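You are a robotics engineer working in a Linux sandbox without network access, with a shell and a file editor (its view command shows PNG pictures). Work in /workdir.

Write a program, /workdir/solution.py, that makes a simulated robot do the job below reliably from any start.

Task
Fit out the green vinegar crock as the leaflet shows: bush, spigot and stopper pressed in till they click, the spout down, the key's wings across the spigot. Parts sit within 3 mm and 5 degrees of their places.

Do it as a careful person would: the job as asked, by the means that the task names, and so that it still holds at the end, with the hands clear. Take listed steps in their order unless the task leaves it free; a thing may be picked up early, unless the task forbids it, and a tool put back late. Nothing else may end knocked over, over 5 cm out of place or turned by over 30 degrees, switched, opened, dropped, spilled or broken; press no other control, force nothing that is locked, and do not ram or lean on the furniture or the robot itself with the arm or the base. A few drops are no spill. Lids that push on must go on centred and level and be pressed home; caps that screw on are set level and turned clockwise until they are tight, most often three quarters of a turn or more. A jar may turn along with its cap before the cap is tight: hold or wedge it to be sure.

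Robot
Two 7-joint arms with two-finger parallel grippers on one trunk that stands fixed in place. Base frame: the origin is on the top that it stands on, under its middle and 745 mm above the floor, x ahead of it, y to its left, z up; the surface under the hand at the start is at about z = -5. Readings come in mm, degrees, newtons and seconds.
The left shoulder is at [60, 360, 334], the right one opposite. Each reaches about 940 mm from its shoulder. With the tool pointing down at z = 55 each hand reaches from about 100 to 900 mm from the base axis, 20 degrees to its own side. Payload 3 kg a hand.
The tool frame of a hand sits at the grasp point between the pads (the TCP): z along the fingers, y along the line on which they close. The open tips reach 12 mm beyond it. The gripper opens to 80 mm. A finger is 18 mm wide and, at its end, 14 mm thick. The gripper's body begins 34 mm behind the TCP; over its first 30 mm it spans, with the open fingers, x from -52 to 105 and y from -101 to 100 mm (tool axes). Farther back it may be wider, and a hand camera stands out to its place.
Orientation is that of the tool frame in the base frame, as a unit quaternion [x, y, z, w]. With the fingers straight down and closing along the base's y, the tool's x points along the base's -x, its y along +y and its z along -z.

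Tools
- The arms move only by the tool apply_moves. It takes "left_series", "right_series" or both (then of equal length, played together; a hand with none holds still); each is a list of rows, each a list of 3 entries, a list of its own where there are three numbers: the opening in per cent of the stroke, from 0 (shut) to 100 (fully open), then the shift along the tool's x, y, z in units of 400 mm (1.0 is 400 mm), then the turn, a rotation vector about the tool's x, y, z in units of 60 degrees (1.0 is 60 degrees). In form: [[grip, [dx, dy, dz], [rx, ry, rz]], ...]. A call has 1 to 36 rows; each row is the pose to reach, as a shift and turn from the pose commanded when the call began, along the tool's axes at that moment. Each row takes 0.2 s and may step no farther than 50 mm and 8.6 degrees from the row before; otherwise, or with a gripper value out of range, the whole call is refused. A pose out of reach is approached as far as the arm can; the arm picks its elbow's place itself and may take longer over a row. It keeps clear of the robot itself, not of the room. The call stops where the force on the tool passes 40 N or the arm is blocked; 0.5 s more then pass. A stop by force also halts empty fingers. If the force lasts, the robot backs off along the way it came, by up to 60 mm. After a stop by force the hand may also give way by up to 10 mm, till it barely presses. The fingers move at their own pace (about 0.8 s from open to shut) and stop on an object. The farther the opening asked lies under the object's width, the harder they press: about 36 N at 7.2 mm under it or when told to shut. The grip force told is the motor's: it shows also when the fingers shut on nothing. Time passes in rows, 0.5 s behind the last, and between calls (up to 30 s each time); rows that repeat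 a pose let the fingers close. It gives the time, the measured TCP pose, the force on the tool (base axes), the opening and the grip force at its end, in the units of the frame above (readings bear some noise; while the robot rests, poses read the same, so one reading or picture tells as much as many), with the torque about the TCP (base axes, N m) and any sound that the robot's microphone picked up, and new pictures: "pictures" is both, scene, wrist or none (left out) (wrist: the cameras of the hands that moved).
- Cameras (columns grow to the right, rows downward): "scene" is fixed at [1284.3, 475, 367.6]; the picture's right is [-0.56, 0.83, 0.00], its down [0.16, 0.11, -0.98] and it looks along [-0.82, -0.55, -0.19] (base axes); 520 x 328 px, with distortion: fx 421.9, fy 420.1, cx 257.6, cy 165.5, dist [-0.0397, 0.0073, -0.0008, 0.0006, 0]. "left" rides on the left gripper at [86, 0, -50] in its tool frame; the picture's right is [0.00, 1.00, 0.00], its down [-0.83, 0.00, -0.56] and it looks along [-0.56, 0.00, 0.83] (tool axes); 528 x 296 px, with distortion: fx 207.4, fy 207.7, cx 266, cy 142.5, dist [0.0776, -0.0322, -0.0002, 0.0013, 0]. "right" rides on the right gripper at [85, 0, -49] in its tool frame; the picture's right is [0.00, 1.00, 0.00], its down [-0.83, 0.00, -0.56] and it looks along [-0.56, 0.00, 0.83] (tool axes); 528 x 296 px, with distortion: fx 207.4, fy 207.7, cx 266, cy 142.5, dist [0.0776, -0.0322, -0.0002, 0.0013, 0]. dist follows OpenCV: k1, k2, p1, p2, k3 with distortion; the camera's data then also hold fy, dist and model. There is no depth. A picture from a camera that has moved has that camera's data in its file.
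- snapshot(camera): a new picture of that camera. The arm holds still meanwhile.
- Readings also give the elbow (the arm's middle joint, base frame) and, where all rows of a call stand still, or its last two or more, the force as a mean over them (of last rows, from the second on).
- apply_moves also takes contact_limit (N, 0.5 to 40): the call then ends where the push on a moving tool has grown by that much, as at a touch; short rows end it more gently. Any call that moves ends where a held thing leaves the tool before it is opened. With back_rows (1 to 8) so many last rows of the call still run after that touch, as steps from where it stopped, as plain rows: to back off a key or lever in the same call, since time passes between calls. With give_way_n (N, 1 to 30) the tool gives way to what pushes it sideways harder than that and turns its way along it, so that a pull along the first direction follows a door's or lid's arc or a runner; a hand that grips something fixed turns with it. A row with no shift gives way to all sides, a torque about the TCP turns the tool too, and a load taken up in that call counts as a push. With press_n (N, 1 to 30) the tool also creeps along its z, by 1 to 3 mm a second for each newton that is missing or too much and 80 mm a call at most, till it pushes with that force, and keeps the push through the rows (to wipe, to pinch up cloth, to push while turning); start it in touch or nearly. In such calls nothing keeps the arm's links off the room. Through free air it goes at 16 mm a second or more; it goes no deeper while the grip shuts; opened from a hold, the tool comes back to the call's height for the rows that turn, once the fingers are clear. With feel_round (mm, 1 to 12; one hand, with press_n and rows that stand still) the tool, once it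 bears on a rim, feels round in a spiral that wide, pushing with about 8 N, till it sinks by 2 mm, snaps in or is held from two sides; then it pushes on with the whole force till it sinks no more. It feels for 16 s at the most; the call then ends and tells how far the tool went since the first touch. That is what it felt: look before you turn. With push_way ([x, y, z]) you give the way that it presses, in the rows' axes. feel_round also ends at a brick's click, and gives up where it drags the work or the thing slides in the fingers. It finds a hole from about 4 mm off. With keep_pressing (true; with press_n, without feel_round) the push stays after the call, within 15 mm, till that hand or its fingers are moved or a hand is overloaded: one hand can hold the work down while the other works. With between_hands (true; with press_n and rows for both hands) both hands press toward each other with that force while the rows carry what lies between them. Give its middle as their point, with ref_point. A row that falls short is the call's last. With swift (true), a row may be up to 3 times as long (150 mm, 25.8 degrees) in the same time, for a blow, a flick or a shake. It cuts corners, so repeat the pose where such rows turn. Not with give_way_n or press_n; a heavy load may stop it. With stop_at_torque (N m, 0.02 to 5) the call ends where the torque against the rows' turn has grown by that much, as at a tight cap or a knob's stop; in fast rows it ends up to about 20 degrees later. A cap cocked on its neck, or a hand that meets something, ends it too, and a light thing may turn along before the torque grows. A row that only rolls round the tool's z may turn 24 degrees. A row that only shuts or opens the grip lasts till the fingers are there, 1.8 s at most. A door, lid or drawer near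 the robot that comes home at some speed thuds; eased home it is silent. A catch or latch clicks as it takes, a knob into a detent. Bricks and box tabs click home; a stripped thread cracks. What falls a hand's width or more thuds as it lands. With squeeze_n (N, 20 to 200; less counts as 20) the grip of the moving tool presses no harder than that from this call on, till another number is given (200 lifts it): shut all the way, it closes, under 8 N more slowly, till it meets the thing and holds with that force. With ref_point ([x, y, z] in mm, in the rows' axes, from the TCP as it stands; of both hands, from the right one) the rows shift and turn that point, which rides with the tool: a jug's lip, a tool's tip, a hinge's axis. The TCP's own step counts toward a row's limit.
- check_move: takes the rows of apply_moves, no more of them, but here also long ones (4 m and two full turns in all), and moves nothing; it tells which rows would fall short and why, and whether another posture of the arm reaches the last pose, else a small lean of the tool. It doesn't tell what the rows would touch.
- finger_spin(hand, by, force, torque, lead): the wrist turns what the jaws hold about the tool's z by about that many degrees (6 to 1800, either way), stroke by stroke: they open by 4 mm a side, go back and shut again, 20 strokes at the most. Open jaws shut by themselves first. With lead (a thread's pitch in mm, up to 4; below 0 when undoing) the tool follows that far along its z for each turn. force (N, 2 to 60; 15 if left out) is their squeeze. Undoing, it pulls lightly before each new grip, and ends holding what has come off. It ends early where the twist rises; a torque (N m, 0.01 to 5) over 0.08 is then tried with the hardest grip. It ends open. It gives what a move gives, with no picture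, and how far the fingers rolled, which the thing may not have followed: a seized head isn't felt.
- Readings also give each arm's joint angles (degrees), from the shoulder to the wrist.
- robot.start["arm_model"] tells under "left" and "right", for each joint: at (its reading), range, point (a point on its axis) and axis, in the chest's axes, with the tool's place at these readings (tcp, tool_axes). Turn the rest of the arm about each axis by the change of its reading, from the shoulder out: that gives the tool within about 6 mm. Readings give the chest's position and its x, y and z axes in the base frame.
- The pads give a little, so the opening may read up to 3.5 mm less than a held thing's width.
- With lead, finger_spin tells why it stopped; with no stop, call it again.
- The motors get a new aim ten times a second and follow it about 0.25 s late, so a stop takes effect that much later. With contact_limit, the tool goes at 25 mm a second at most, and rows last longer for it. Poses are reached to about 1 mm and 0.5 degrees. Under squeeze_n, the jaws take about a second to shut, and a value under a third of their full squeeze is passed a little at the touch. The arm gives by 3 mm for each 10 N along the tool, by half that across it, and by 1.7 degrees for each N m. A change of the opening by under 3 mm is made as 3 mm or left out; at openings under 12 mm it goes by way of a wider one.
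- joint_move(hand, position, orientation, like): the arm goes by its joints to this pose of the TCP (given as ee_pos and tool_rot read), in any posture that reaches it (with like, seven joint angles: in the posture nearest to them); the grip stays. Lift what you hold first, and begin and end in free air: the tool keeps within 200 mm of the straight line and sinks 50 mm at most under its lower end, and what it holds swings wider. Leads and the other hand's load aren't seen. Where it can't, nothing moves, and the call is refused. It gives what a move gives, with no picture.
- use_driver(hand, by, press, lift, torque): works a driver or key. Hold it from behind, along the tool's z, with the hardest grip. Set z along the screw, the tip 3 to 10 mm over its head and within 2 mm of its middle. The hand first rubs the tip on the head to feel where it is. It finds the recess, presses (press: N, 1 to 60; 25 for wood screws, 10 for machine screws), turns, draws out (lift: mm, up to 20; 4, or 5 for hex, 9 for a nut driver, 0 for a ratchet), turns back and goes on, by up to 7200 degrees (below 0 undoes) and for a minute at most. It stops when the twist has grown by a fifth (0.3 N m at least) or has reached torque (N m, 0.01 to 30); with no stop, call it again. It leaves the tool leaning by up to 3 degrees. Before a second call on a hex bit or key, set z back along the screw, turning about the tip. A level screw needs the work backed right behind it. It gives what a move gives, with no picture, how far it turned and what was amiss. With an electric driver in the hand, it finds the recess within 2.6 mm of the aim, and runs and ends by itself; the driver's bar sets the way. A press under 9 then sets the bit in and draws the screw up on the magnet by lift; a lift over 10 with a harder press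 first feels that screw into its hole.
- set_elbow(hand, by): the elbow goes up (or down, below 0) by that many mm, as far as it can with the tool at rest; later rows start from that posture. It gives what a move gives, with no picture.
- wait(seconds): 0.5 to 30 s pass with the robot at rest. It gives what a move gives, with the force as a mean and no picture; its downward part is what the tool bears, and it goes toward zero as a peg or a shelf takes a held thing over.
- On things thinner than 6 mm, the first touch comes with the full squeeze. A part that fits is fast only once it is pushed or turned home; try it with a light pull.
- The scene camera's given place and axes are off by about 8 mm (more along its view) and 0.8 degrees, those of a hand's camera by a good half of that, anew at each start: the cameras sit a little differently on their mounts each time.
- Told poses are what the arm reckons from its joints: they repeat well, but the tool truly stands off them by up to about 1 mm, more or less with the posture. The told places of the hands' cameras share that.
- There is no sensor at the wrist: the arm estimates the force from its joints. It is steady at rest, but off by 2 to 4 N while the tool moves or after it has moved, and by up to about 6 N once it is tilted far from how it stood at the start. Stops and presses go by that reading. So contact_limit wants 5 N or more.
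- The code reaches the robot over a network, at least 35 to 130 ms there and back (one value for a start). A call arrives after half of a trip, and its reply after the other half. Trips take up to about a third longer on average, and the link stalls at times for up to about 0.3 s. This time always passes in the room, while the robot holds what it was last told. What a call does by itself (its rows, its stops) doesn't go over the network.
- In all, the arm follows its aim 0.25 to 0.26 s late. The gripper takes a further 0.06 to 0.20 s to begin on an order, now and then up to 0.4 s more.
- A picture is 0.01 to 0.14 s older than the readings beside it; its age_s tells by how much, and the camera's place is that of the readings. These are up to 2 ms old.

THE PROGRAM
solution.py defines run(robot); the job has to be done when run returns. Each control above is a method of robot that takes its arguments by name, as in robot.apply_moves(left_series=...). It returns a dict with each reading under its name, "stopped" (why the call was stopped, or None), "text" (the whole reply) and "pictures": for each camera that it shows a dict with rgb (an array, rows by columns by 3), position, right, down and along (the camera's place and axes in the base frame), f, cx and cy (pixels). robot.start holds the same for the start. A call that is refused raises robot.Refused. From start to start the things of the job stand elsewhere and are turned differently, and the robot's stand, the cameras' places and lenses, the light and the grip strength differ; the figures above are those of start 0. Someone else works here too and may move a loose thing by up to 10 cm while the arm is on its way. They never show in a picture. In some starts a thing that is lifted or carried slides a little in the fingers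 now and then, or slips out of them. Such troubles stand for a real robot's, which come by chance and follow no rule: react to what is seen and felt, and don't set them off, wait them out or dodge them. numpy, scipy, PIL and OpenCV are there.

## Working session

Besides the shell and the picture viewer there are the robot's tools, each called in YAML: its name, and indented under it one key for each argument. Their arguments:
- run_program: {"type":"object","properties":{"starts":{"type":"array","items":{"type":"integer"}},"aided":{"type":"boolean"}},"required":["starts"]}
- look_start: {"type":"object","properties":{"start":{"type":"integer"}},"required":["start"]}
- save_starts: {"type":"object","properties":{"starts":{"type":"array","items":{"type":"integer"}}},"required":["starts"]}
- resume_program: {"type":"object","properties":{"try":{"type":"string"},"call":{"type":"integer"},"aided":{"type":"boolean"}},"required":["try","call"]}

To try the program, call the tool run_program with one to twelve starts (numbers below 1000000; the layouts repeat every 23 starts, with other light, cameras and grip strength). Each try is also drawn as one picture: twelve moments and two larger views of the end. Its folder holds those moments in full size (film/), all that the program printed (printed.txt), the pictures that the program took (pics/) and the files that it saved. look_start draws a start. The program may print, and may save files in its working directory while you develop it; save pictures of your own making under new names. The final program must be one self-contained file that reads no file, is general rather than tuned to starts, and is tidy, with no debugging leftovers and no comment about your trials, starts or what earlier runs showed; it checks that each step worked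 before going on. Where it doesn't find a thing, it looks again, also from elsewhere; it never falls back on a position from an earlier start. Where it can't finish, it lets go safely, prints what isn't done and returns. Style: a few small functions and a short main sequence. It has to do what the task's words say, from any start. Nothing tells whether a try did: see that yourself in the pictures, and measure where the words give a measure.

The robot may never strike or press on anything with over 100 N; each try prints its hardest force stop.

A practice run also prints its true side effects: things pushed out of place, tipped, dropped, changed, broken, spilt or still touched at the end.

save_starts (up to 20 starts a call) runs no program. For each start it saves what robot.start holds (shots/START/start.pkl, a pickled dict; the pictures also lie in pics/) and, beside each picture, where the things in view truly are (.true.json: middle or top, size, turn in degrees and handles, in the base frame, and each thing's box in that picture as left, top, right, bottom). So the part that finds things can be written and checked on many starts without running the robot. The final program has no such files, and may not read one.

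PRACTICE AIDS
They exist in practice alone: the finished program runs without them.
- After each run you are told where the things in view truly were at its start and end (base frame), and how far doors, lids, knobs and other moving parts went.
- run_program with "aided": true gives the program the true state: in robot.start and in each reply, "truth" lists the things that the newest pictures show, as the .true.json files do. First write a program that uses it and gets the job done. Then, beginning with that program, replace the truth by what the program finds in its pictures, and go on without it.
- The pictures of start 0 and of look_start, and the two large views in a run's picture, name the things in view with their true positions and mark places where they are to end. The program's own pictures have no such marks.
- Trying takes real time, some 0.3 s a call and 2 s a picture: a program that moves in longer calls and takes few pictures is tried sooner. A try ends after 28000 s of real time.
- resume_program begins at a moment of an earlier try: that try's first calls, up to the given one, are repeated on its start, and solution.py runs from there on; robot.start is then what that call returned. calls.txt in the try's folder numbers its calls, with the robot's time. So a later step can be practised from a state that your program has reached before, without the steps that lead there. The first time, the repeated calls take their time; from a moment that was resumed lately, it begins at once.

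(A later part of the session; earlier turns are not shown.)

```bash
cd /workdir && cat src/f_task.py
```

```text
# ---------------------------------------------------------------- looking round

def loose_parts():
    return [part for part in PARTS if not part.started and not part.fitted]


def survey(arms, attempt):
    """Find the board, the crock and the loose parts, first from high up and then from closer by."""
    views = []
    for arm in arms:
        x, y = 420 + 50 * np.sin(2 * attempt), arm.shoulder[1] * (0.55 + 0.2 * (attempt % 2))
        arm.reach(pose(x, y, 460, yaw=180) @ pose(pitch=-28) @ DOWN, rest=1)
        arm.calibrate()
        views.append(arm.look())
    BOARD.at = find_board(views)
    CROCK.at = find_crock(views)
    views = [look_at(arms, apply(BOARD.at, [0, 280, 0]), 360).look()]
    front = heading(CROCK.at[:3, 0]) + np.array([-30, 0, 30])
    close = side_views(look_at(arms, apply(CROCK.at, [30, 0, 180]), 200, yaws=front, slants=(30, 40)))
    CROCK.at, agree = measure(CROCK, around(CROCK.at, 5) + around(slide(CROCK, CROCK.at, close[0], 12)[1], 5), close)
    check(CROCK, "close", agree)
    if agree < 0.38:
        raise Lost("the crock is not seen clearly")
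    BOARD.at[2, 3] = CROCK.at[2, 3]
    views += [close[0], look_at(arms, apply(BOARD.at, [0, -280, 0]), 360).look()]
    for part in PARTS:
        part.at = CROCK.at @ part.sticks if part.started else None
    for part in sorted(loose_parts(), key=lambda part: -np.ptp(part.cloud, axis=0).prod()):
        sure, at = find_part(part, views, BOARD.at[:3, 3], (180, 450))
        part.at = at if sure > 1.1 else None
        check(part, "survey")


def search(part, arms):
    """Look for the part from one place after another, beginning where it was last."""
    spots = apply(BOARD.at, [(x, side * y, 0) for x, y in ((-70, 160), (110, 130), (-70, 370), (110, 370)) for side in (1, -1)])
    if part.spot is not None:
        spots = sorted([part.spot, *spots], key=lambda spot: norm(spot - part.spot))
    part.sticks, part.strayed, best = None, True, (0.95, None)
    for spot in spots:
        views = side_views(look_at(arms, spot, 260, slants=(0, 10, 25)))
        best = max(best, find_strayed(part, views, spot), key=lambda b: b[0])
        if best[0] > 1.2:
            break
    if best[1] is None:
        raise Lost(f"the {part.name} is not in sight")
    part.at = best[1]
    check(part, "search")


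# ---------------------------------------------------------------- planning

@dataclass
class Grasp:
    arm: Arm
    at: np.ndarray          # the tool's pose in the part's frame
    width: float            # the part's width between the pads
    proper: bool = True     # whether it is square on the handle


def seats(part):
    return [CROCK.at @ part.seat @ pose(yaw=turn) for turn in part.turns]


def nearest_seat(part):
    return min(seats(part), key=lambda seat: norm(turn_between(seat, part.at)))


def lookout(part, goal):
    """Where the hand halts on its way to this pose at the seat: so far back that its camera sees past the fingers."""
    hover = pose(*(0, 0, 35) + seats(part)[0][:3, 2] * (part.depth + 10)) @ goal
    x, _, z = apply(inv(hover) @ CROCK.at, part.mouth[:3])
    return hover @ pose(z=min(0, z + (x - 50) / 1.3))


def plan_seating(part, arm, grasp, room):
    """The cost, the part's turn in its seat and, where the crock could slide or tip, the other hand's pose on the rim.

    Where the hands have no room for that, the part is only set in loosely, to be pressed home with a better grasp.
    """
    goals, best = [seat @ grasp for seat in ([part.at] if part.started else seats(part))], (np.inf, None, None)
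    rims = [pose(yaw=side) @ pose(54.5, 0, 202, yaw=flip) @ pose(pitch=lean) @ DOWN
            for side in (ROUND[3:10] if part is KEY else ROUND) for flip in (90, 270) for lean in range(-30, 31, 15)]
    hover = (0, 0, 75) if part.started else [(lookout(part, goal) - goal)[:3, 3] + (0, 0, 10) for goal in goals]
    for cost, (_, turn) in itertools.islice(easiest([arm], goals, room, part.width + PLAY, hover=hover), 3):
        if part not in TAP:
            return cost, turn, None
        if not part.started:
            best = min(best, (cost + (130 if part is KEY else 230), turn, None), key=lambda b: b[0])
        poses = [pose(z=z) @ goals[turn] @ pose(y=y) for y, z in ((0, 0), (-30, 35), (30, 35))]
        busy = np.concatenate([np.r_[hand_spheres(at, 80), arm.links(joints)]
                               for at in poses if (joints := arm.solve(at)) is not None])
        for more, (_, i) in itertools.islice(easiest([arm.other], [CROCK.at @ rim for rim in rims], room, 40, busy), 1):
            best = min(best, (cost + more, turn, rims[i]), key=lambda b: b[0])
    return best


def off_ground(part, tool):
    """This pose of the tool in the part's frame, lifted if the fingertips would else meet what the part lies on."""
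    tips = tool[2, 3] + 12 * tool[2, 2] - 9 * abs(tool[2, 0])
    return inv(part.at) @ pose(z=max(0, part.at[2, 3] - grounded(part, part.at)[2, 3] + 0.5 - tips)) @ tool


def grasp_on(part, turn, lean):
    """The tool's pose on the part's handle. A leaning finger reaches lower, so it is set higher over a flange."""
    handle = part.handle + (min(abs(lean), 30) / 10 if part in (KEY, LID, STOPPER) else 0)
    return off_ground(part, part.at @ pose(z=handle, pitch=lean, yaw=turn) @ DOWN @ pose(z=-2.5))


def plan_grasp(part, arms, room, seating=None):
    """The grasp that best suits both where the part lies and where it goes, or None. `seating` keeps costs once found."""
    choices = list(itertools.product(part.turns, range(-min(part.lean, 100), 66, 5)))
    grasps = [grasp_on(part, *choice) for choice in choices]
    seating, best = {} if seating is None else seating, (np.inf, None)
    for cost, (arm, i) in easiest(arms, [part.at @ grasp for grasp in grasps], room, part.width + PLAY):
        if cost > best[0] - min((c for c in seating.values() if c < np.inf), default=0) + 40:
            break
        kind = arm, choices[i] if part.started else choices[i][1]
        if kind not in seating:
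            seating[kind] = plan_seating(part, arm, grasps[i], room)[0]
        best = min(best, (cost + seating[kind], Grasp(arm, grasps[i], part.width)), key=lambda b: b[0])
    note("cost", best[0])
    return best[1]


def can_stand(part, grasp):
    """Whether a hand with this grasp can stand the part upright."""
    if not grasp or not grasp.proper or part in (KEY, CUP):
        return False
    tool = grounded(part, pose()) @ grasp.at
    return tool[2, 2] < -0.22 and (hand_spheres(tool, part.width) @ [0, 0, 1, -1]).min() > 7


def pinch(part, tool):
    """This pose of the tool in the part's frame, centred on what lies between the pads, and the width of that."""
    grasp = off_ground(part, tool)
    x, y, z = apply(inv(grasp), part.cloud).T
    between = y[np.maximum(abs(x), z) < max(12, np.maximum(abs(x), z).min() + 3)]
    return grasp @ pose(y=between.min() + np.ptp(between) / 2), np.ptp(between)


def plan_shift(part, arms, room):
    """The grasp with which the part is best stood up elsewhere, or else any that moves it."""
    turns = ROUND[::3] if part is SPIGOT else part.turns
    grasps = [(grasp_on(part, turn, lean), part.width, True)
              for turn in turns for lean in range(-part.lean, part.lean + 1, 4)]
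    grasps += [(*pinch(part, pose(*apply(part.at, [0, 0, z]), pitch=tilt, yaw=yaw) @ DOWN @ pose(x)), False)
               for z in np.linspace(part.cloud[:, 2].min() + 5, part.cloud[:, 2].max() - 5, 4)
               for tilt, x in ((-35, 0), (0, 0), (20, 0), (26, 8)) for yaw in heading(part.at[:3, 2]) + np.array(ROUND)]
    grasps = [grasp for grasp in grasps if 6 < grasp[1] < 80 - PLAY]
    ways = easiest(arms, [part.at @ grasp[0] for grasp in grasps], room, [grasp[1] + PLAY for grasp in grasps])
    best = (np.inf, None)
    for cost, (arm, i) in itertools.takewhile(lambda way: way[0] < best[0], ways):
        grasp = Grasp(arm, *grasps[i])
        cost += (0 if can_stand(part, grasp) else 120) + (0 if grasp.proper else grasp.width)
        best = min(best, (cost, grasp), key=lambda b: b[0])
    return best[1]


def open_places(arm, resting):
    """A sample of the roomy places where the hand can put its part down with these axes, the easiest first."""
    room, grasp, resting = Room(), inv(arm.hold), grounded(arm.load, resting)
    resting[2, 3] -= min(0, *hand_spheres(resting @ grasp, arm.span + 24)[len(HAND):] @ [0, 0, 1, -1])
    spots = [apply(BOARD.at, [(x, side * y, 0) for x in range(-105, 106, 30) for y in range(110, 381, 30)])
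             for side in (1, -1)]
    spots = [spot for half in spots for spot in half[room.tree.query(half + (0, 0, 40))[0].argsort()[-20:]]]
    places = random.sample([pose(*spot, yaw=yaw) @ resting for spot in spots for yaw in ROUND], 150)
    return [places[i] for _, (_, i) in easiest([arm], [place @ grasp for place in places], room, arm.span + 24)]


def free_place(arm):
    """Where to put the held part so that it and the part now due can be taken for their seats.

    Failing that, a place from which it can be stood up will do, and failing that it is tipped over anywhere.
    """
    part, due, arms, seating = arm.load, loose_parts()[0], [arm, arm.other], {}

    def ready():
        return plan_grasp(part, arms, Room(part), seating) and (part is due or plan_grasp(due, arms, Room(due)))

    def standable():
        return can_stand(part, plan_shift(part, arms, Room(part)))

    options = [(pose(), ready)] if can_stand(part, arm.grasp) else []
    for resting, suits in options + [(arm.origin, ready), (arm.origin, standable)]:
        for place in open_places(arm, resting):
            part.at = place
            suitable, part.at = suits(), None
            if suitable:
                return place
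    for tipped in sorted((pose(pitch=tilt) @ DOWN @ arm.hold for tilt in range(-50, 51, 20)), key=lambda at: -at[2, 2]):
        if places := open_places(arm, tipped):
            return random.choice(places)
    raise Trouble(f"there is no room to put the {part.name} down")


def way_out(arm):
    """Poses that lift the held part, after drawing it out from under the crock's belly or tap if it lies there."""
    room = Room(BOARD, *PARTS)
    body = np.r_[hand_spheres(arm.tool, arm.span), np.insert(apply(arm.origin, arm.load.cloud[::10]), 3, 0, 1)]
    shifts = sorted(itertools.product(range(-60, 61, 15), repeat=2), key=norm)
    shift = next((shift for shift in shifts
                  if all(room.clearance(body + (*shift, z, 0)) > 6 for z in range(15, 120, 8))), (0, 0))
    return [pose(*step) @ arm.tool for step in ((0, 0, 12), (*shift, 15), (*shift, 50))]


# ---------------------------------------------------------------- handling

def take(arm, goal, width, slack=4, play=PLAY):
    """Come down on the goal and shut the fingers on something that wide."""
    if arm.move(pose(z=25) @ goal, goal, grip=width + play, step=3, contact_limit=8):
        if gap(arm.tool, goal) > 4:
            arm.missed.append(goal)
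            raise Trouble(f"the {arm.side} hand met something on its way down")
        arm.move(pose(z=1) @ arm.tool, rest=1)
    arm.move(grip=0, rest=5, squeeze_n=60)
    arm.span = arm.read("gripper_width")
    if arm.span < 5 or abs(arm.span - width) > slack:
        raise Trouble(f"the {arm.side} hand did not get a proper grip")
    arm.tare()


def let_go(arm, out=(0, 0, 0)):
    """Open the fingers and draw them off. A pad that clings to the thing is given time to come free."""
    arm.load, wide = None, arm.grip or min(arm.read("gripper_width") + PLAY, 80)
    arm.move(grip=wide, rest=4)
    for waits in range(25):
        here, away = arm.tool, pose(*np.multiply(out, 12)) @ arm.tool
        if arm.read("gripper_width") > wide - 0.7 or waits > 15:
            arm.move(away, pose(z=25) @ away, step=3, contact_limit=11)
            if not arm.reply["stopped"]:
                break
        note("CAUGHT")
        arm.move(here, step=5, rest=30)
    else:
        raise Trouble(f"the {arm.side} hand does not come free")
    arm.move(pose(z=50) @ away, step=12)
    arm.move(grip=80, rest=2)


def close_in(part, grasp):
    """Bring the hand over the part and measure it on the way; tells whether it is still where it was thought to be."""
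    arm, planned, part.spot = grasp.arm, part.at @ grasp.at, part.at[:3, 3]
    park(arm.other)
    travel(arm, pose(z=75) @ planned, grip=80)
    views = side_views(arm)
    if (at := track(part, views)) is None and part.started:
        track_crock(views, WHOLE)
    part.at = at
    check(part, "hover")
    if part.at is None or gap(planned, part.at @ grasp.at) > 15 or norm(turn_between(planned, part.at @ grasp.at)) > 20:
        return False
    arm.reach(pose(z=35) @ part.at @ grasp.at, grip=min(grasp.width + 24, 80), step=15, rest=2)
    views.append(arm.look())
    if (at := track(part, views[2:])) is None or gap(part.at, at) > 4:
        return False
    part.at, _ = measure(part, [part.at], views)
    check(part, "near")
    return True


def pick(part, arms, plan):
    """Take the part, following it if it is moved meanwhile; gives the arm that holds it."""
    for _ in range(4):
        if part.at is None:
            search(part, arms)
        if (grasp := plan(part, arms, Room(part))) is None:
            raise Trouble(f"no hand can take the {part.name} as it lies")
        note("plan", part.name, grasp.arm.side, angle(grasp.at[:3, 2], [0, 0, -1]), plan.__name__, grasp.width, grasp.proper)
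        if close_in(part, grasp):
            break
    else:
        part.at = None
        raise Trouble(f"the {part.name} does not stay put")
    arm, goal = grasp.arm, part.at @ off_ground(part, part.at @ grasp.at)
    arm.grasp, arm.origin, part.at = grasp, part.at, part.at if part.started else None
    take(arm, goal, grasp.width, 4 if grasp.proper else 40)
    arm.load, arm.hold = part, pose(y=-(inv(arm.tool) @ goal)[1, 3]) @ inv(arm.tool) @ arm.origin
    if not part.started:
        arm.seen = arm.hold
        arm.seen, arm.clarity = follow_slide(arm, [arm.look()], slack=3.5, sideways=2)
        arm.reach(*way_out(arm), step=12)
    return arm


def put_down(arm, place):
    part, goal = arm.load, place @ inv(arm.hold)
    travel(arm, pose(z=35) @ goal)
    arm.move(pose(z=-3) @ goal, step=2, contact_limit=5)
    let_go(arm)
    part.at, part.spot = place, place[:3, 3]


def make_ready(part, arms):
    """If the part cannot be taken for its seat, set aside the loose part in its way, or else stand it up in the open."""
    for _ in range(3):
        if part.at is None:
            search(part, arms)
        if part.started or plan_grasp(part, arms, Room(part)):
            return
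        near = [other for other in loose_parts() if other.at is not None and 0 < gap(other.at, part.at) < 200]
        moved = next((other for other in near if plan_grasp(part, arms, Room(part, other))), part)
        arm = pick(moved, arms, plan_shift)
        put_down(arm, free_place(arm))
        search(moved, arms)


def follow_slide(arm, views, slack, sideways):
    """How the held part now looks in the hand, and how clearly. A slide of more than the slack corrects its hold."""
    views = [View({**views[0].lens, "rgb": view.lens["rgb"]}, views[0].tool, arm.span, arm.mount) for view in views]
    tool, up = views[0].tool, (arm.hold @ inv(arm.origin))[:3, 2]
    plumb = tool @ pose(pitch=heading(-up[::-2]))
    slides = [plumb @ pose(z=z, pitch=pitch) @ inv(plumb) for z in (0, -2, 2, 4, 7, 10, 13) for pitch in (0, -5, 5, -9, 9)]
    fits = [refine(arm.load, slid @ tool @ arm.seen, views, [sideways, 0.3, 2, 0.3, 4, 1], plumb) for slid in slides]
    at, agree = max(fits, key=lambda fit: fit[1] + 0.1 * (fit is fits[0]))
    seen = inv(tool) @ at
    slid = seen @ inv(arm.seen)
    note("slid", slack, slid[:3, 3], turn_between(pose(), slid), fits[0][1], agree)
    if gap(pose(), slid) > slack or norm(turn_between(pose(), slid)) > 2 * slack:
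        arm.hold, arm.seen = slid @ arm.hold, seen
    return seen, agree


def steady_crock(arm, rim):
    """Pinch the crock's rim."""
    goal = CROCK.at @ rim
    travel(arm, pose(z=45) @ goal, grip=40, rest=1)
    at, agree = measure(CROCK, around(CROCK.at, 4), [arm.look()], LID.mouth, yaw=0)
    check(CROCK, "rim", agree, (at - CROCK.at)[:3, 3], at=at)
    if gap(at, CROCK.at) > 10 or agree < 0.25:
        raise Lost("the crock is not where it was")
    take(arm, blend(goal, at @ rim, 0.5), 11, play=29)


def press(arm, way, force, limit, until=lambda: False):
    """Inch along the way, by the limit at most and giving way to the sides, until the push is that force."""
    start = arm.tool
    for _ in range(40):
        felt = arm.read("wrist_force") - arm.rest_force
        missing, sideways = force + felt @ way, felt - (felt @ way) * way
        if abs(missing) < 2.5 or until() or abs((arm.tool - start)[:3, 3] @ way) > limit:
            break
        shift = way * np.clip(missing / 4, -3, 1.4) + sideways / 10 * (norm(sideways) > 4.5)
        if stopped := arm.move(pose(*shift) @ arm.tool, rest=2):
            raise Trouble(stopped)
    note("press", force, missing, _, sideways)
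    return missing < 2.5 or until()


def short(arm):
    """How far the held part still stands out of its seat."""
    return (inv(seats(arm.load)[0]) @ arm.tool @ arm.hold)[2, 3]


def withdraw(arm):
    """Draw the held part back from its seat and give up this attempt."""
    part = arm.load
    part.at = part.sticks = None
    back = pose(*seats(part)[0][:3, 2] * (part.depth + 10 - short(arm))) @ arm.tool
    arm.move(back, pose(z=35) @ back, step=6)
    raise Askew(f"the {part.name} did not go into its hole")


def enter(arm, seat):
    """Bring the held part into the mouth of its seat, feeling for the hole if it lands on the rim."""
    part, goal, way = arm.load, seat @ inv(arm.hold), -seat[:3, 2]
    arm.reach(pose(*-way * (part.depth + 5)) @ goal, step=12, within=0.8)
    check(part, "before", at=arm.tool @ arm.hold, look=arm)
    arm.tare()
    Arm.clicks += min(0, clicks_due(part) - part.snaps)     # its own catch cannot hold yet
    arm.move(pose(*way * 3) @ goal, step=2.5, contact_limit=7)
    note("short", short(arm))
    if short(arm) > part.depth - 7:
        press(arm, way, 10, 6)
    if short(arm) > part.depth - 5:
        arm.move(rest=8, press_n=8, feel_round=4, push_way=(way @ goal[:3, :3]).tolist())
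        press(arm, way, 10, 6)
    if short(arm) > part.depth - 5:
        withdraw(arm)
    part.at, part.sticks = arm.tool @ arm.hold, inv(CROCK.at) @ arm.tool @ arm.hold


def clicks_due(part):
    """How many of the catches up to this part's have not been heard to take, or have popped open since."""
    return sum(other.snaps for other in PARTS[:PARTS.index(part) + 1]) - Arm.clicks


def thumb_bush(arm, way):
    """Push on the bush's face with the fingertips, as cork slides in a pinch; tells whether it bore the push."""
    arm.load, face = None, arm.tool
    arm.move(grip=BUSH.width + PLAY, rest=4)
    arm.move(pose(*-20 * way) @ face, step=3, contact_limit=11)
    arm.move(grip=12, rest=4)
    arm.tare()
    arm.move(face, step=2, contact_limit=7)
    bore = press(arm, way, 33, 8, lambda: clicks_due(BUSH) < 1)
    press(arm, way, 2, 12)
    return bore


def press_home(arm, steadied, again):
    """Push the held part in, firmly if the crock is steady; tells whether it clicked or bore the push in its seat."""
    part, way = arm.load, -seats(arm.load)[0][:3, 2]
    force = 9 if part is BUSH or part in TAP and not steadied else 33 if part.snaps else 20
    bore = press(arm, way, force, short(arm) + 7, lambda: part.snaps and clicks_due(part) < 1)
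    press(arm, way, 2, 12)
    proud = 0 if part.snaps and clicks_due(part) < 1 else max(short(arm), 0)
    note("short", short(arm), Arm.clicks)
    if not again and not (bore and proud < (19 if part is KEY else 6)):
        withdraw(arm)
    part.at = pose(*way * (short(arm) - proud)) @ arm.tool @ arm.hold
    part.sticks = inv(CROCK.at) @ part.at
    if part is BUSH and clicks_due(part) > 0:
        bore = steadied and thumb_bush(arm, way)
    home = bore and proud < (3 if again or part.snaps else 1.5)
    if home and again and part.snaps:       # what again bears the whole force in its seat has clicked unheard
        Arm.clicks += clicks_due(part)
    return home


def count_as(part, fitted):
    """Count the part as a piece of the crock, or else as sitting loosely in its seat."""
    part.fitted, part.at, part.sticks = (True, None, None) if fitted else (False, seats(part)[0], part.seat)
    CROCK.model[2:] = [Solid(solid.profile, other.seat @ solid.at, solid.slab, solid.stretch)
                       for other in PARTS if other.fitted for solid in other.model]


def looks_seated(part, views):
    """Whether the pictures show the part in its seat and turned the right way."""
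    seat = nearest_seat(part)
    at, agree = max((refine(part, start, views, [2, 2, 2, 1, 1, 5], seat) for start in (seat, part.at)),
                    key=lambda fit: fit[1])
    note("seated", (inv(seat) @ at)[:3, 3], turn_between(seat, at), agree)
    check(part, "nominal", at=seat)
    return agree > 0.35 and (part.snaps or ((inv(seat) @ at)[2, 3] < 3 and abs(turn_between(seat, at)[2]) * (part is KEY) < 4))


def insert(arm):
    """Bring the held part to its seat, press it home and let go of it."""
    part, again = arm.load, arm.load.started
    _, turn, rim = plan_seating(part, arm, inv(arm.hold), Room(part))
    if turn is None:
        raise Trouble(f"the hands have no room to fit the {part.name}")
    if not again:
        travel(arm, lookout(part, seats(part)[turn] @ inv(arm.hold)))
    if rim is not None:
        steady_crock(arm.other, rim)
    if not again:
        views, hold = side_views(arm), arm.hold
        if follow_slide(arm, views, slack=1.8, sideways=0.35)[1] < 0.42 * arm.clarity:
            raise Askew(f"the {part.name} sits askew in the fingers")
        if norm(turn_between(hold, arm.hold)) > 5:
            raise Trouble(f"the {part.name} has turned in the fingers")
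        track_crock(views, part.mouth)
        enter(arm, seats(part)[turn])
    elif part is KEY:
        arm.move(frame(nearest_seat(part)[:3, :3], part.at[:3, 3]) @ inv(arm.hold), rest=1)
    if rim is not None:
        press(arm.other, DOWN[:3, 2], 22, 8)
    home = press_home(arm, rim is not None, again)
    let_go(arm, part.at[:3, 2])
    home = home and looks_seated(part, side_views(arm))
    if rim is not None:
        press(arm.other, DOWN[:3, 2], 0, 3)
        park(arm)
        let_go(arm.other)
    if home and not (part.snaps and clicks_due(part) > 0):
        count_as(part, fitted=True)


def clear_hands(arms, keep=None):
    """Let go of everything but the part to keep, putting a loose part back first, and move the free hands away."""
    for arm in arms:
        if (arm.load.started if arm.load else arm.tool[2, 3] < 350):
            let_go(arm)
    for arm in sorted(arms, key=lambda arm: (arm.load is not None, -arm.tool[2, 3])):
        if arm.load not in (None, keep):
            put_down(arm, free_place(arm) if arm.load.strayed else arm.origin)
        if arm.load is None and BOARD.at is not None:
            park(arm)


# ---------------------------------------------------------------- the job

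def fit(part, arms):
    """Fit the part, starting afresh after each trouble unless it keeps coming back; tells whether the part is home."""
    lost, troubles = CROCK.at is None, []
    for attempt in range(20):
        try:
            if troubles:
                anew = lost or isinstance(troubles[-1], Askew) or len(troubles) % 3 == 0
                clear_hands(arms, keep=None if anew else part)
            if lost:
                survey(arms, attempt)
                lost = False
            if not any(arm.load for arm in arms):
                make_ready(part, arms)
                pick(part, arms, plan_grasp)
            insert(next(arm for arm in arms if arm.load))
        except (Trouble, arms[0].robot.Refused) as trouble:
            print(f"{part.name}: {trouble}")
            note("TROUBLE", trouble)
            lost = lost or isinstance(trouble, Lost)
            troubles.append(trouble)
            if list(map(str, troubles)).count(str(trouble)) > 6:
                break
        if part.fitted:
            break
    return part.fitted


def next_part():
    """The first part that is not home. A spigot that pops loose under the key is pressed in again by its nose."""
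    if SPIGOT.fitted and KEY.fitted and clicks_due(SPIGOT) > 0:
        SPIGOT.handle, SPIGOT.width = 55, 14
        count_as(SPIGOT, fitted=False)
    return next((part for part in PARTS if not part.fitted), None)


def run(robot):
    arms = left, right = Arm(robot, "left"), Arm(robot, "right")
    left.other, right.other = right, left
    while part := next_part():
        note("=====", part.name)
        if not fit(part, arms):
            print("Not fitted:", ", ".join(part.name for part in PARTS if not part.fitted))
            break
    try:
        clear_hands(arms)
    except (Trouble, robot.Refused) as trouble:
        print(f"The hands are not parked: {trouble}")
```

```bash
cd /workdir && ./mk.sh && cp -r src src_047 && cat src/y_truth.py src/z_dbg.py && cat lg lf ps
```

```text
def true_pose(name,t,z0=None):
    c=t['centre']
    if name=='crock': return pose(*c[:2],t['foot_top_z'][0],yaw=t['yaw']-90)@pose(-8.5)
    if name=='board': return pose(*c[:2],t['foot_top_z'][0]+12,yaw=t['yaw']-90)
    if name=='bush': return pose(*c,yaw=t['yaw']-90)@pose(1,pitch=90)
    if name=='spigot': return pose(*c,yaw=t['yaw']-90)@pose(-20.5,0,3.4,pitch=90)
    return pose(*c[:2],t['foot_top_z'][0],yaw=t['yaw']-90 if name=='key' else 0)
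def check(thing,label,*more,at=None,look=None):
    if look is not None and _spy.truth: look.look()
    at=thing.at if at is None else at
    if at is None: return note('CHECK',label,thing.name,'none')
    if thing.name not in _spy.fresh: return note('CHECK',label,thing.name,'at',at[:3,3],*more)
    t=_spy.truth[thing.name]; mid={'crock':[8.2,0,105],'bush':[0,0,-1],'spigot':[3.4,0,20.5],'key':[0,0,22],'grate':[0,0,26],'lid':[0,0,20],'cup':[0,0,32],'stopper':[0,0,18.5]}[thing.name]
    e=apply(at,mid)-t['centre']; yaw=heading(at[:3,2] if thing.name in('bush','spigot') else at[:3,0])
    note('CHECK',label,thing.name,'err',e.round(1),*(['yaw',round((yaw-t['yaw']+180)%180-90,1)] if thing.name in('crock','bush','spigot','key') else []),'tilt',t['tilt'],*more)

# ---- development harness (never part of the final program)
import pickle as _pk, traceback as _tb, re as _re
class _Spy:
    def __init__(s, r): s.r=r; s.start=r.start; s.Refused=r.Refused; s.n=0; s.log=open('log.txt','w'); s.truth={}; s.see(r.start); s.last=r.start
    def see(s, rep):
        if rep.get('truth') or not hasattr(s,'fresh'): s.fresh=[t['name'].split()[-1] for t in rep.get('truth') or []]
        for t in rep.get('truth') or []:
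            k=t['name'].split()[-1]; o=s.truth.get(k); s.truth[k]=t
            P={p.name:p for p in PARTS}.get(k)
            if o and k not in('flap','board','wall','bar') and norm(np.subtract(o['centre'],t['centre']))>4 and not (P and (P.at is None or P.started) and s.n>34):
                s.log.write(f"# MOVED {k} {o['centre']} -> {t['centre']} yaw {o.get('yaw')}->{t.get('yaw')} tilt {t.get('tilt')}\n")
    def __getattr__(s, name):
        f=getattr(s.r,name)
        def call(**k):
            rep=f(**k); s.n+=1; s.see(rep)
            side='left' if 'left_series' in k or 'left' in (k.get('hand'),k.get('camera')) else 'right'
            o={a:(np.round(b,2).tolist() if isinstance(b,list) else b) for a,b in k.items() if 'series' not in a}
            line=f'{s.n} {name} {side} {o}'
            if side+'_ee_pos' in rep:
                s.last=rep
                line+=f" t={rep['t']} p={rep[side+'_ee_pos']} F={rep[side+'_wrist_force']} w={rep[side+'_gripper_width']}/{rep[side+'_gripper_force']} q={np.round(rep[side+'_joint angles']).astype(int).tolist()}"
            extra=[l for l in rep['text'].split('\n') if not _re.match(r't:|left_|right_|chest|taken|\w+ joints allow',l)]
            s.log.write(line+' '+' | '.join(extra)+'\n'); s.log.flush()
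            if name=='snapshot':
                _pk.dump(dict(pic=rep['pictures'][k['camera']],truth=rep.get('truth'),side=side,state=dict(at={t.name:t.at for t in (BOARD,CROCK,*PARTS)},started=[p.name for p in PARTS if p.started],fitted=[p.name for p in PARTS if p.fitted],mount=_arms[side].mount,hold=_arms[side].hold,load=_arms[side].load and _arms[side].load.name),last={a:b for a,b in s.last.items() if a not in('pictures','truth')}),open(f'{side[0]}_{s.n:03d}.pkl','wb'))
            return rep
        return call
def note(*a):
    _spy.log.write('# '+' '.join(str(np.round(x,2)) if isinstance(x,(np.ndarray,float,np.floating)) else str(x) for x in a)+'\n'); _spy.log.flush()
_run=run
_arms={}; _init=Arm.__init__
def _init2(s,r,side): _init(s,r,side); _arms[side]=s
Arm.__init__=_init2
def run(robot):
    global _spy
    _spy=_Spy(robot)
    np.set_printoptions(suppress=True,linewidth=200)
    try: _run(_spy)
    except Exception as e: print(' < '.join(f'{f.name}:{f.lineno}' for f in _tb.extract_tb(e.__traceback__)[:0:-1]), repr(e)[:300])
#!/bin/bash
# short view of a run's log: ./lg RUN_startN [regex] [width]
grep -hE "${2:-^#|heard|stopped|out of reach|feel_round}" /workdir/runs/$1/log.txt | sed -E 's/apply_moves //; s/, .push_way.: \[[^]]*\]//; s/; the commanded pose.*//; s/the force on the tool changed by as much as was asked/TOUCH/; s/ +/ /g; s/CHECK //; s/stops so far: [0-9]+, the hardest at [0-9]+ N( \| )?//; s/the force on the tool passed its limit at/LIMIT/; s/\(the readings.*//; s/ \((left|right) hand\)//'"; s/'//g" | cut -c1-${3:-260}
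#!/bin/bash
# filtered log
/workdir/lg $1 '^#|heard|LIMIT|reach|feel|left the' ${2:-170} | grep -vE "^# (travel|find |survey|hover|track|held aim|rim |in hand|after|mount|board|crock|close|press [02] |press 22)" | sed -E 's/ q=\[[^]]*\]//'
#!/bin/bash
# ./ps RUNPREFIX parts...
r=$1; shift
for p in "$@"; do echo "-- $p"; python3 /tmp/pressstat.py $p 700 $r | sed -E 's/ w(9|1[01])\.[0-9]\/[0-9.]+/ R/g; s/ w[0-9.]+\/[0-9]+\.[0-9]//g; s/\.0 / /g; s/yaw /y/g; s/tilt /t/g; s/ +/ /g'; done
```

run_program:
  starts: [54,55,56,57,58,59,60,61,62,63,64,65]
  aided: true

```text
start 54: the program ran to its end; ended at 290 s after 146 calls; force stops 0; side effects: none; picture: runs/047_start54/film.png
truly, at the start (base frame, mm): spigot key middle [658.0, 201.0, 26.0], turned -10.0 degrees; round wooden grate middle [135.0, -122.0, 30.0], turned -179.0 degrees; stoneware lid middle [605.0, 376.0, 24.0], turned -49.0 degrees; filling cup middle [223.0, -256.0, 36.0], turned 56.0 degrees; cork bush middle [330.0, -170.0, 27.0], turned 47.0 degrees; boxwood spigot middle [616.0, 124.0, 33.0], turned 47.0 degrees; knobbed stopper middle [425.0, 235.0, 23.0], turned 19.0 degrees; leaflet middle [428.0, 476.0, 125.0], turned 46.0 degrees; stoneware crock middle [381.0, 57.0, 109.0], turned 47.0 degrees; crock parts board middle [425.0, 15.0, 15.0], turned 47.0 degrees
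truly, at the end (base frame, mm): spigot key middle [658.0, 201.0, 26.0], turned -10.0 degrees; round wooden grate middle [135.0, -122.0, 30.0], turned -179.0 degrees; stoneware lid middle [605.0, 376.0, 24.0], turned -49.0 degrees; filling cup middle [223.0, -255.0, 36.0], turned 56.0 degrees; cork bush middle [428.0, -33.0, 21.0], turned 6.0 degrees; boxwood spigot middle [616.0, 124.0, 33.0], turned 47.0 degrees; knobbed stopper middle [425.0, 236.0, 23.0], turned 19.0 degrees; leaflet middle [428.0, 476.0, 125.0], turned 46.0 degrees
bush: no hand can take the bush as it lies
bush: no hand can take the bush as it lies
bush: no hand can take the bush as it lies
bush: no hand can take the bush as it lies
bush: no hand can take the bush as it lies
bush: no hand can take the bush as it lies
bush: no hand can take the bush as it lies
Not fitted: bush, spigot, key, grate, lid, cup, stopper

start 55: the program ran to its end; ended at 824 s after 469 calls; force stops 0; side effects: none; picture: runs/047_start55/film.png
truly, at the start (base frame, mm): spigot key middle [446.0, 245.0, 32.0], turned 128.0 degrees; round wooden grate middle [569.0, -336.0, 36.0], turned -10.0 degrees; stoneware lid middle [522.0, 353.0, 30.0], turned -173.0 degrees; filling cup middle [238.0, -388.0, 42.0], turned 99.0 degrees; cork bush middle [491.0, -285.0, 32.0], turned 76.0 degrees; boxwood spigot middle [603.0, 109.0, 39.0], turned 76.0 degrees; knobbed stopper middle [474.0, 130.0, 29.0], turned -169.0 degrees; stoneware crock middle [427.0, -62.0, 115.0], turned 76.0 degrees; crock parts board middle [486.0, -77.0, 21.0], turned 76.0 degrees; leaflet middle [245.0, 299.0, 131.0], turned 82.0 degrees
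truly, at the end (base frame, mm): spigot key middle [558.0, -93.0, 104.0], turned 78.0 degrees; stoneware lid middle [419.0, -60.0, 231.0], turned -96.0 degrees; filling cup middle [419.0, -60.0, 253.0], turned 54.0 degrees; cork bush middle [513.0, -83.0, 90.0], turned 76.0 degrees; boxwood spigot middle [550.0, -92.0, 87.0], turned 76.0 degrees; knobbed stopper middle [419.0, -60.0, 290.0], turned -3.0 degrees

start 56: the program ran to its end; ended at 3685 s after 1006 calls; force stops 0; side effects: none; picture: runs/047_start56/film.png
truly, at the start (base frame, mm): spigot key middle [462.0, 87.0, 27.0], turned 168.0 degrees; round wooden grate middle [434.0, -630.0, 31.0], turned -94.0 degrees; stoneware lid middle [488.0, 215.0, 25.0], turned -116.0 degrees; filling cup middle [583.0, -626.0, 37.0], turned -20.0 degrees; cork bush middle [564.0, -405.0, 27.0], turned 88.0 degrees; boxwood spigot middle [589.0, 4.0, 34.0], turned 88.0 degrees; knobbed stopper middle [386.0, -16.0, 24.0], turned -41.0 degrees; stoneware crock middle [454.0, -201.0, 110.0], turned 88.0 degrees; crock parts board middle [514.0, -203.0, 16.0], turned 88.0 degrees
truly, at the end (base frame, mm): spigot key middle [461.0, 87.0, 27.0], turned 168.0 degrees; round wooden grate middle [433.0, -631.0, 31.0], turned -94.0 degrees; stoneware lid middle [488.0, 215.0, 25.0], turned -116.0 degrees; filling cup middle [583.0, -627.0, 37.0], turned -20.0 degrees; cork bush middle [537.0, -204.0, 85.0], turned 88.0 degrees; boxwood spigot middle [588.0, -206.0, 77.0], turned 88.0 degrees; knobbed stopper middle [386.0, -17.0, 24.0], turned -41.0 degrees
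spigot: the spigot is not in sight
spigot: the spigot is not in sight
spigot: the spigot is not in sight
spigot: the spigot is not in sight
spigot: the spigot is not in sight
spigot: the spigot is not in sight
spigot: the spigot is not in sight
Not fitted: spigot, key, grate, lid, cup, stopper

start 57: the program ran to its end; ended at 803 s after 458 calls; force stops 0; side effects: none; picture: runs/047_start57/film.png
truly, at the start (base frame, mm): spigot key middle [753.0, 121.0, 31.0], turned -146.0 degrees; round wooden grate middle [157.0, -192.0, 35.0], turned 124.0 degrees; stoneware lid middle [621.0, 311.0, 29.0], turned -124.0 degrees; filling cup middle [314.0, -225.0, 41.0], turned 156.0 degrees; cork bush middle [364.0, -174.0, 31.0], turned 45.0 degrees; boxwood spigot middle [660.0, 109.0, 37.0], turned 45.0 degrees; knobbed stopper middle [534.0, 227.0, 27.0], turned 85.0 degrees; leaflet middle [448.0, 423.0, 129.0], turned 46.0 degrees; stoneware crock middle [422.0, 50.0, 114.0], turned 45.0 degrees; crock parts board middle [465.0, 7.0, 19.0], turned 45.0 degrees
truly, at the end (base frame, mm): spigot key middle [517.0, -44.0, 103.0], turned 46.0 degrees; stoneware lid middle [416.0, 57.0, 230.0], turned -48.0 degrees; filling cup middle [416.0, 57.0, 252.0], turned 172.0 degrees; cork bush middle [485.0, -12.0, 89.0], turned 45.0 degrees; boxwood spigot middle [511.0, -38.0, 85.0], turned 45.0 degrees; knobbed stopper middle [416.0, 57.0, 288.0], turned 100.0 degrees; leaflet middle [448.0, 423.0, 129.0], turned 46.0 degrees

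start 58: the program ran to its end; ended at 922 s after 522 calls; force stops 0; side effects: none; picture: runs/047_start58/film.png
truly, at the start (base frame, mm): spigot key middle [703.0, 177.0, 29.0], turned -99.0 degrees; round wooden grate middle [387.0, -326.0, 33.0], turned 119.0 degrees; stoneware lid middle [543.0, 241.0, 27.0], turned -104.0 degrees; filling cup middle [373.0, -453.0, 39.0], turned -17.0 degrees; cork bush middle [505.0, -266.0, 29.0], turned 78.0 degrees; boxwood spigot middle [599.0, 133.0, 35.0], turned 78.0 degrees; stoneware crock middle [431.0, -47.0, 112.0], turned 78.0 degrees; crock parts board middle [491.0, -59.0, 17.0], turned 78.0 degrees
truly, at the end (base frame, mm): spigot key middle [562.0, -73.0, 101.0], turned -101.0 degrees; stoneware lid middle [421.0, -44.0, 228.0], turned -85.0 degrees; filling cup middle [422.0, -44.0, 250.0], turned 2.0 degrees; cork bush middle [518.0, -64.0, 87.0], turned 79.0 degrees; boxwood spigot middle [555.0, -71.0, 83.0], turned 79.0 degrees; knobbed stopper middle [422.0, -44.0, 286.0], turned 40.0 degrees
truly, parts that move: brown carton left bottom flap turns from 90 (shut) to 0 (open) degrees: 0 at the start, 0 to 0 on the way, 0 at the end; brown carton front bottom flap turns from 90 (shut) to 0 (open) degrees: 0 at the start, 0 to 0 on the way, 0 at the end; brown carton back bottom flap turns from 90 (shut) to 0 (open) degrees: 0 at the start, 0 to 0 on the way, 0 at the end
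key: the key slipped out of the fingers

start 59: the program ran to its end; ended at 809 s after 486 calls; force stops 0; side effects: none; picture: runs/047_start59/film.png
truly, at the start (base frame, mm): spigot key middle [710.0, 346.0, 32.0], turned 51.0 degrees; round wooden grate middle [522.0, -417.0, 36.0], turned -52.0 degrees; stoneware lid middle [503.0, 440.0, 30.0], turned 54.0 degrees; filling cup middle [307.0, -262.0, 42.0], turned 36.0 degrees; cork bush middle [539.0, -189.0, 32.0], turned 82.0 degrees; boxwood spigot middle [603.0, 216.0, 39.0], turned 82.0 degrees; knobbed stopper middle [388.0, 185.0, 28.0], turned -7.0 degrees; stoneware crock middle [450.0, 25.0, 115.0], turned 82.0 degrees; crock parts board middle [510.0, 17.0, 20.0], turned 82.0 degrees; leaflet middle [251.0, 373.0, 131.0], turned 87.0 degrees
truly, at the end (base frame, mm): spigot key middle [581.0, 7.0, 104.0], turned -97.0 degrees; stoneware lid middle [440.0, 27.0, 231.0], turned -74.0 degrees; filling cup middle [440.0, 28.0, 253.0], turned -90.0 degrees; cork bush middle [536.0, 13.0, 90.0], turned 82.0 degrees; boxwood spigot middle [573.0, 8.0, 87.0], turned 82.0 degrees; knobbed stopper middle [440.0, 28.0, 289.0], turned -134.0 degrees; leaflet middle [251.0, 373.0, 131.0], turned 87.0 degrees
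truly, parts that move: brown carton left bottom flap turns from 90 (shut) to 0 (open) degrees: 0 at the start, 0 to 0 on the way, 0 at the end; brown carton front bottom flap turns from 90 (shut) to 0 (open) degrees: 0 at the start, 0 to 0 on the way, 0 at the end; brown carton back bottom flap turns from 90 (shut) to 0 (open) degrees: 0 at the start, 0 to 0 on the way, 0 at the end; brown carton right bottom flap turns from 90 (shut) to 0 (open) degrees: -0 at the start, -0 to -0 on the way, -0 at the end

start 60: the program ran to its end; ended at 863 s after 503 calls; force stops 0; side effects: none; picture: runs/047_start60/film.png
truly, at the start (base frame, mm): spigot key middle [617.0, 66.0, 28.0], turned 9.0 degrees; round wooden grate middle [375.0, -595.0, 32.0], turned -46.0 degrees; stoneware lid middle [457.0, 185.0, 26.0], turned -23.0 degrees; filling cup middle [555.0, -628.0, 38.0], turned 18.0 degrees; cork bush middle [557.0, -399.0, 28.0], turned 89.0 degrees; boxwood spigot middle [577.0, 10.0, 35.0], turned 89.0 degrees; knobbed stopper middle [437.0, 32.0, 25.0], turned 152.0 degrees; stoneware crock middle [445.0, -197.0, 111.0], turned 89.0 degrees; crock parts board middle [505.0, -198.0, 17.0], turned 89.0 degrees
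truly, at the end (base frame, mm): spigot key middle [577.0, -199.0, 100.0], turned 90.0 degrees; stoneware lid middle [435.0, -197.0, 227.0], turned 42.0 degrees; filling cup middle [435.0, -196.0, 249.0], turned 108.0 degrees; cork bush middle [531.0, -198.0, 86.0], turned 89.0 degrees; boxwood spigot middle [569.0, -199.0, 83.0], turned 89.0 degrees; knobbed stopper middle [435.0, -196.0, 286.0], turned 33.0 degrees

start 61: the program ran to its end; ended at 971 s after 545 calls; force stops 0; side effects: none; picture: runs/047_start61/film.png
truly, at the start (base frame, mm): spigot key middle [736.0, 192.0, 26.0], turned 24.0 degrees; round wooden grate middle [320.0, -291.0, 30.0], turned -14.0 degrees; stoneware lid middle [516.0, 349.0, 24.0], turned -140.0 degrees; filling cup middle [443.0, -422.0, 36.0], turned -10.0 degrees; cork bush middle [510.0, -253.0, 26.0], turned 76.0 degrees; boxwood spigot middle [621.0, 142.0, 32.0], turned 75.0 degrees; knobbed stopper middle [430.0, 189.0, 22.0], turned -167.0 degrees; stoneware crock middle [446.0, -30.0, 109.0], turned 75.0 degrees; leaflet middle [250.0, 264.0, 124.0], turned 73.0 degrees; crock parts board middle [505.0, -45.0, 14.0], turned 75.0 degrees
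truly, at the end (base frame, mm): spigot key middle [569.0, -73.0, 98.0], turned -108.0 degrees; stoneware lid middle [434.0, -29.0, 225.0], turned -121.0 degrees; filling cup middle [433.0, -29.0, 247.0], turned 5.0 degrees; cork bush middle [526.0, -59.0, 84.0], turned 71.0 degrees; boxwood spigot middle [562.0, -71.0, 80.0], turned 71.0 degrees; knobbed stopper middle [433.0, -29.0, 283.0], turned -152.0 degrees

start 62: the program ran to its end; ended at 884 s after 491 calls; force stops 1, the hardest at 40 N; side effects: none; picture: runs/047_start62/film.png
truly, at the start (base frame, mm): spigot key middle [619.0, 411.0, 32.0], turned 129.0 degrees; round wooden grate middle [58.0, -114.0, 36.0], turned -129.0 degrees; stoneware lid middle [700.0, 323.0, 30.0], turned -109.0 degrees; filling cup middle [241.0, -210.0, 42.0], turned -118.0 degrees; cork bush middle [318.0, -136.0, 32.0], turned 52.0 degrees; boxwood spigot middle [578.0, 181.0, 39.0], turned 52.0 degrees; knobbed stopper middle [424.0, 280.0, 29.0], turned 12.0 degrees; leaflet middle [364.0, 516.0, 131.0], turned 52.0 degrees; stoneware crock middle [349.0, 93.0, 115.0], turned 52.0 degrees; crock parts board middle [396.0, 56.0, 21.0], turned 52.0 degrees
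truly, at the end (base frame, mm): spigot key middle [454.0, 13.0, 104.0], turned 53.0 degrees; round wooden grate middle [455.0, 140.0, 63.0], turned -157.0 degrees; stoneware lid middle [701.0, 322.0, 30.0], turned -109.0 degrees; filling cup middle [241.0, -210.0, 42.0], turned -118.0 degrees; cork bush middle [418.0, 41.0, 90.0], turned 52.0 degrees; boxwood spigot middle [448.0, 18.0, 87.0], turned 52.0 degrees; knobbed stopper middle [424.0, 280.0, 29.0], turned 12.0 degrees; leaflet middle [364.0, 516.0, 131.0], turned 52.0 degrees
grate: stopped in row 3 (left hand): the force on the tool passed its limit at 40 N (the readings are from after the stop); the commanded pose is now the measured one
grate: no hand can take the grate as it lies
grate: no hand can take the grate as it lies
grate: no hand can take the grate as it lies
grate: no hand can take the grate as it lies
grate: no hand can take the grate as it lies
grate: no hand can take the grate as it lies
grate: no hand can take the grate as it lies
Not fitted: grate, lid, cup, stopper

start 63: the program ran to its end; ended at 780 s after 459 calls; force stops 0; side effects: none; picture: runs/047_start63/film.png
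truly, at the start (base frame, mm): spigot key middle [609.0, 131.0, 26.0], turned -134.0 degrees; round wooden grate middle [427.0, -481.0, 30.0], turned 126.0 degrees; stoneware lid middle [437.0, 204.0, 24.0], turned -128.0 degrees; filling cup middle [381.0, -618.0, 36.0], turned -56.0 degrees; cork bush middle [542.0, -417.0, 26.0], turned 87.0 degrees; boxwood spigot middle [576.0, -8.0, 33.0], turned 86.0 degrees; knobbed stopper middle [402.0, 2.0, 23.0], turned -20.0 degrees; stoneware crock middle [436.0, -210.0, 109.0], turned 86.0 degrees; crock parts board middle [497.0, -214.0, 15.0], turned 86.0 degrees; leaflet middle [214.0, 77.0, 125.0], turned 88.0 degrees
truly, at the end (base frame, mm): spigot key middle [569.0, -213.0, 98.0], turned 88.0 degrees; stoneware lid middle [427.0, -209.0, 225.0], turned -160.0 degrees; filling cup middle [427.0, -209.0, 247.0], turned 17.0 degrees; cork bush middle [524.0, -212.0, 84.0], turned 89.0 degrees; boxwood spigot middle [561.0, -213.0, 81.0], turned 89.0 degrees; knobbed stopper middle [427.0, -209.0, 284.0], turned -81.0 degrees

start 64: the program ran to its end; ended at 283 s after 146 calls; force stops 0; side effects: none; picture: runs/047_start64/film.png
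truly, at the start (base frame, mm): spigot key middle [437.0, 74.0, 30.0], turned 145.0 degrees; round wooden grate middle [272.0, -544.0, 34.0], turned 129.0 degrees; stoneware lid middle [451.0, 204.0, 28.0], turned -44.0 degrees; filling cup middle [412.0, -404.0, 40.0], turned 3.0 degrees; cork bush middle [478.0, -375.0, 30.0], turned 78.0 degrees; boxwood spigot middle [575.0, 24.0, 37.0], turned 78.0 degrees; knobbed stopper middle [420.0, -32.0, 27.0], turned -6.0 degrees; stoneware crock middle [406.0, -154.0, 113.0], turned 78.0 degrees
truly, at the end (base frame, mm): spigot key middle [437.0, 74.0, 30.0], turned 145.0 degrees; round wooden grate middle [272.0, -544.0, 34.0], turned 129.0 degrees; stoneware lid middle [451.0, 204.0, 28.0], turned -44.0 degrees; filling cup middle [412.0, -405.0, 40.0], turned 3.0 degrees; cork bush middle [506.0, -177.0, 25.0], turned 42.0 degrees; boxwood spigot middle [575.0, 24.0, 37.0], turned 78.0 degrees; knobbed stopper middle [420.0, -33.0, 27.0], turned -6.0 degrees
truly, parts that move: brown carton left bottom flap turns from 90 (shut) to 0 (open) degrees: 0 at the start, 0 to 0 on the way, 0 at the end; brown carton front bottom flap turns from 90 (shut) to 0 (open) degrees: 0 at the start, 0 to 0 on the way, 0 at the end; brown carton back bottom flap turns from 90 (shut) to 0 (open) degrees: 0 at the start, 0 to 0 on the way, 0 at the end
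bush: no hand can take the bush as it lies
bush: no hand can take the bush as it lies
bush: no hand can take the bush as it lies
bush: no hand can take the bush as it lies
bush: no hand can take the bush as it lies
bush: no hand can take the bush as it lies
bush: no hand can take the bush as it lies
Not fitted: bush, spigot, key, grate, lid, cup, stopper

start 65: the program ran to its end; ended at 1039 s after 572 calls; force stops 0; side effects: none; picture: runs/047_start65/film.png
truly, at the start (base frame, mm): spigot key middle [671.0, 126.0, 33.0], turned -138.0 degrees; round wooden grate middle [106.0, -225.0, 37.0], turned -48.0 degrees; stoneware lid middle [681.0, 248.0, 31.0], turned 40.0 degrees; filling cup middle [199.0, -264.0, 43.0], turned 178.0 degrees; cork bush middle [338.0, -185.0, 33.0], turned 41.0 degrees; boxwood spigot middle [653.0, 79.0, 39.0], turned 41.0 degrees; knobbed stopper middle [482.0, 149.0, 29.0], turned -101.0 degrees; leaflet middle [384.0, 425.0, 131.0], turned 34.0 degrees; stoneware crock middle [411.0, 35.0, 116.0], turned 41.0 degrees; crock parts board middle [451.0, -10.0, 21.0], turned 41.0 degrees
truly, at the end (base frame, mm): spigot key middle [498.0, -65.0, 105.0], turned -139.0 degrees; stoneware lid middle [405.0, 43.0, 232.0], turned 52.0 degrees; filling cup middle [405.0, 44.0, 254.0], turned 143.0 degrees; cork bush middle [468.0, -30.0, 91.0], turned 41.0 degrees; boxwood spigot middle [493.0, -59.0, 87.0], turned 41.0 degrees; knobbed stopper middle [405.0, 44.0, 290.0], turned -120.0 degrees; leaflet middle [384.0, 425.0, 131.0], turned 34.0 degrees
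grate: the grate has turned in the fingers
cup: no hand can take the cup as it lies
cup: the crock is not where it was
```

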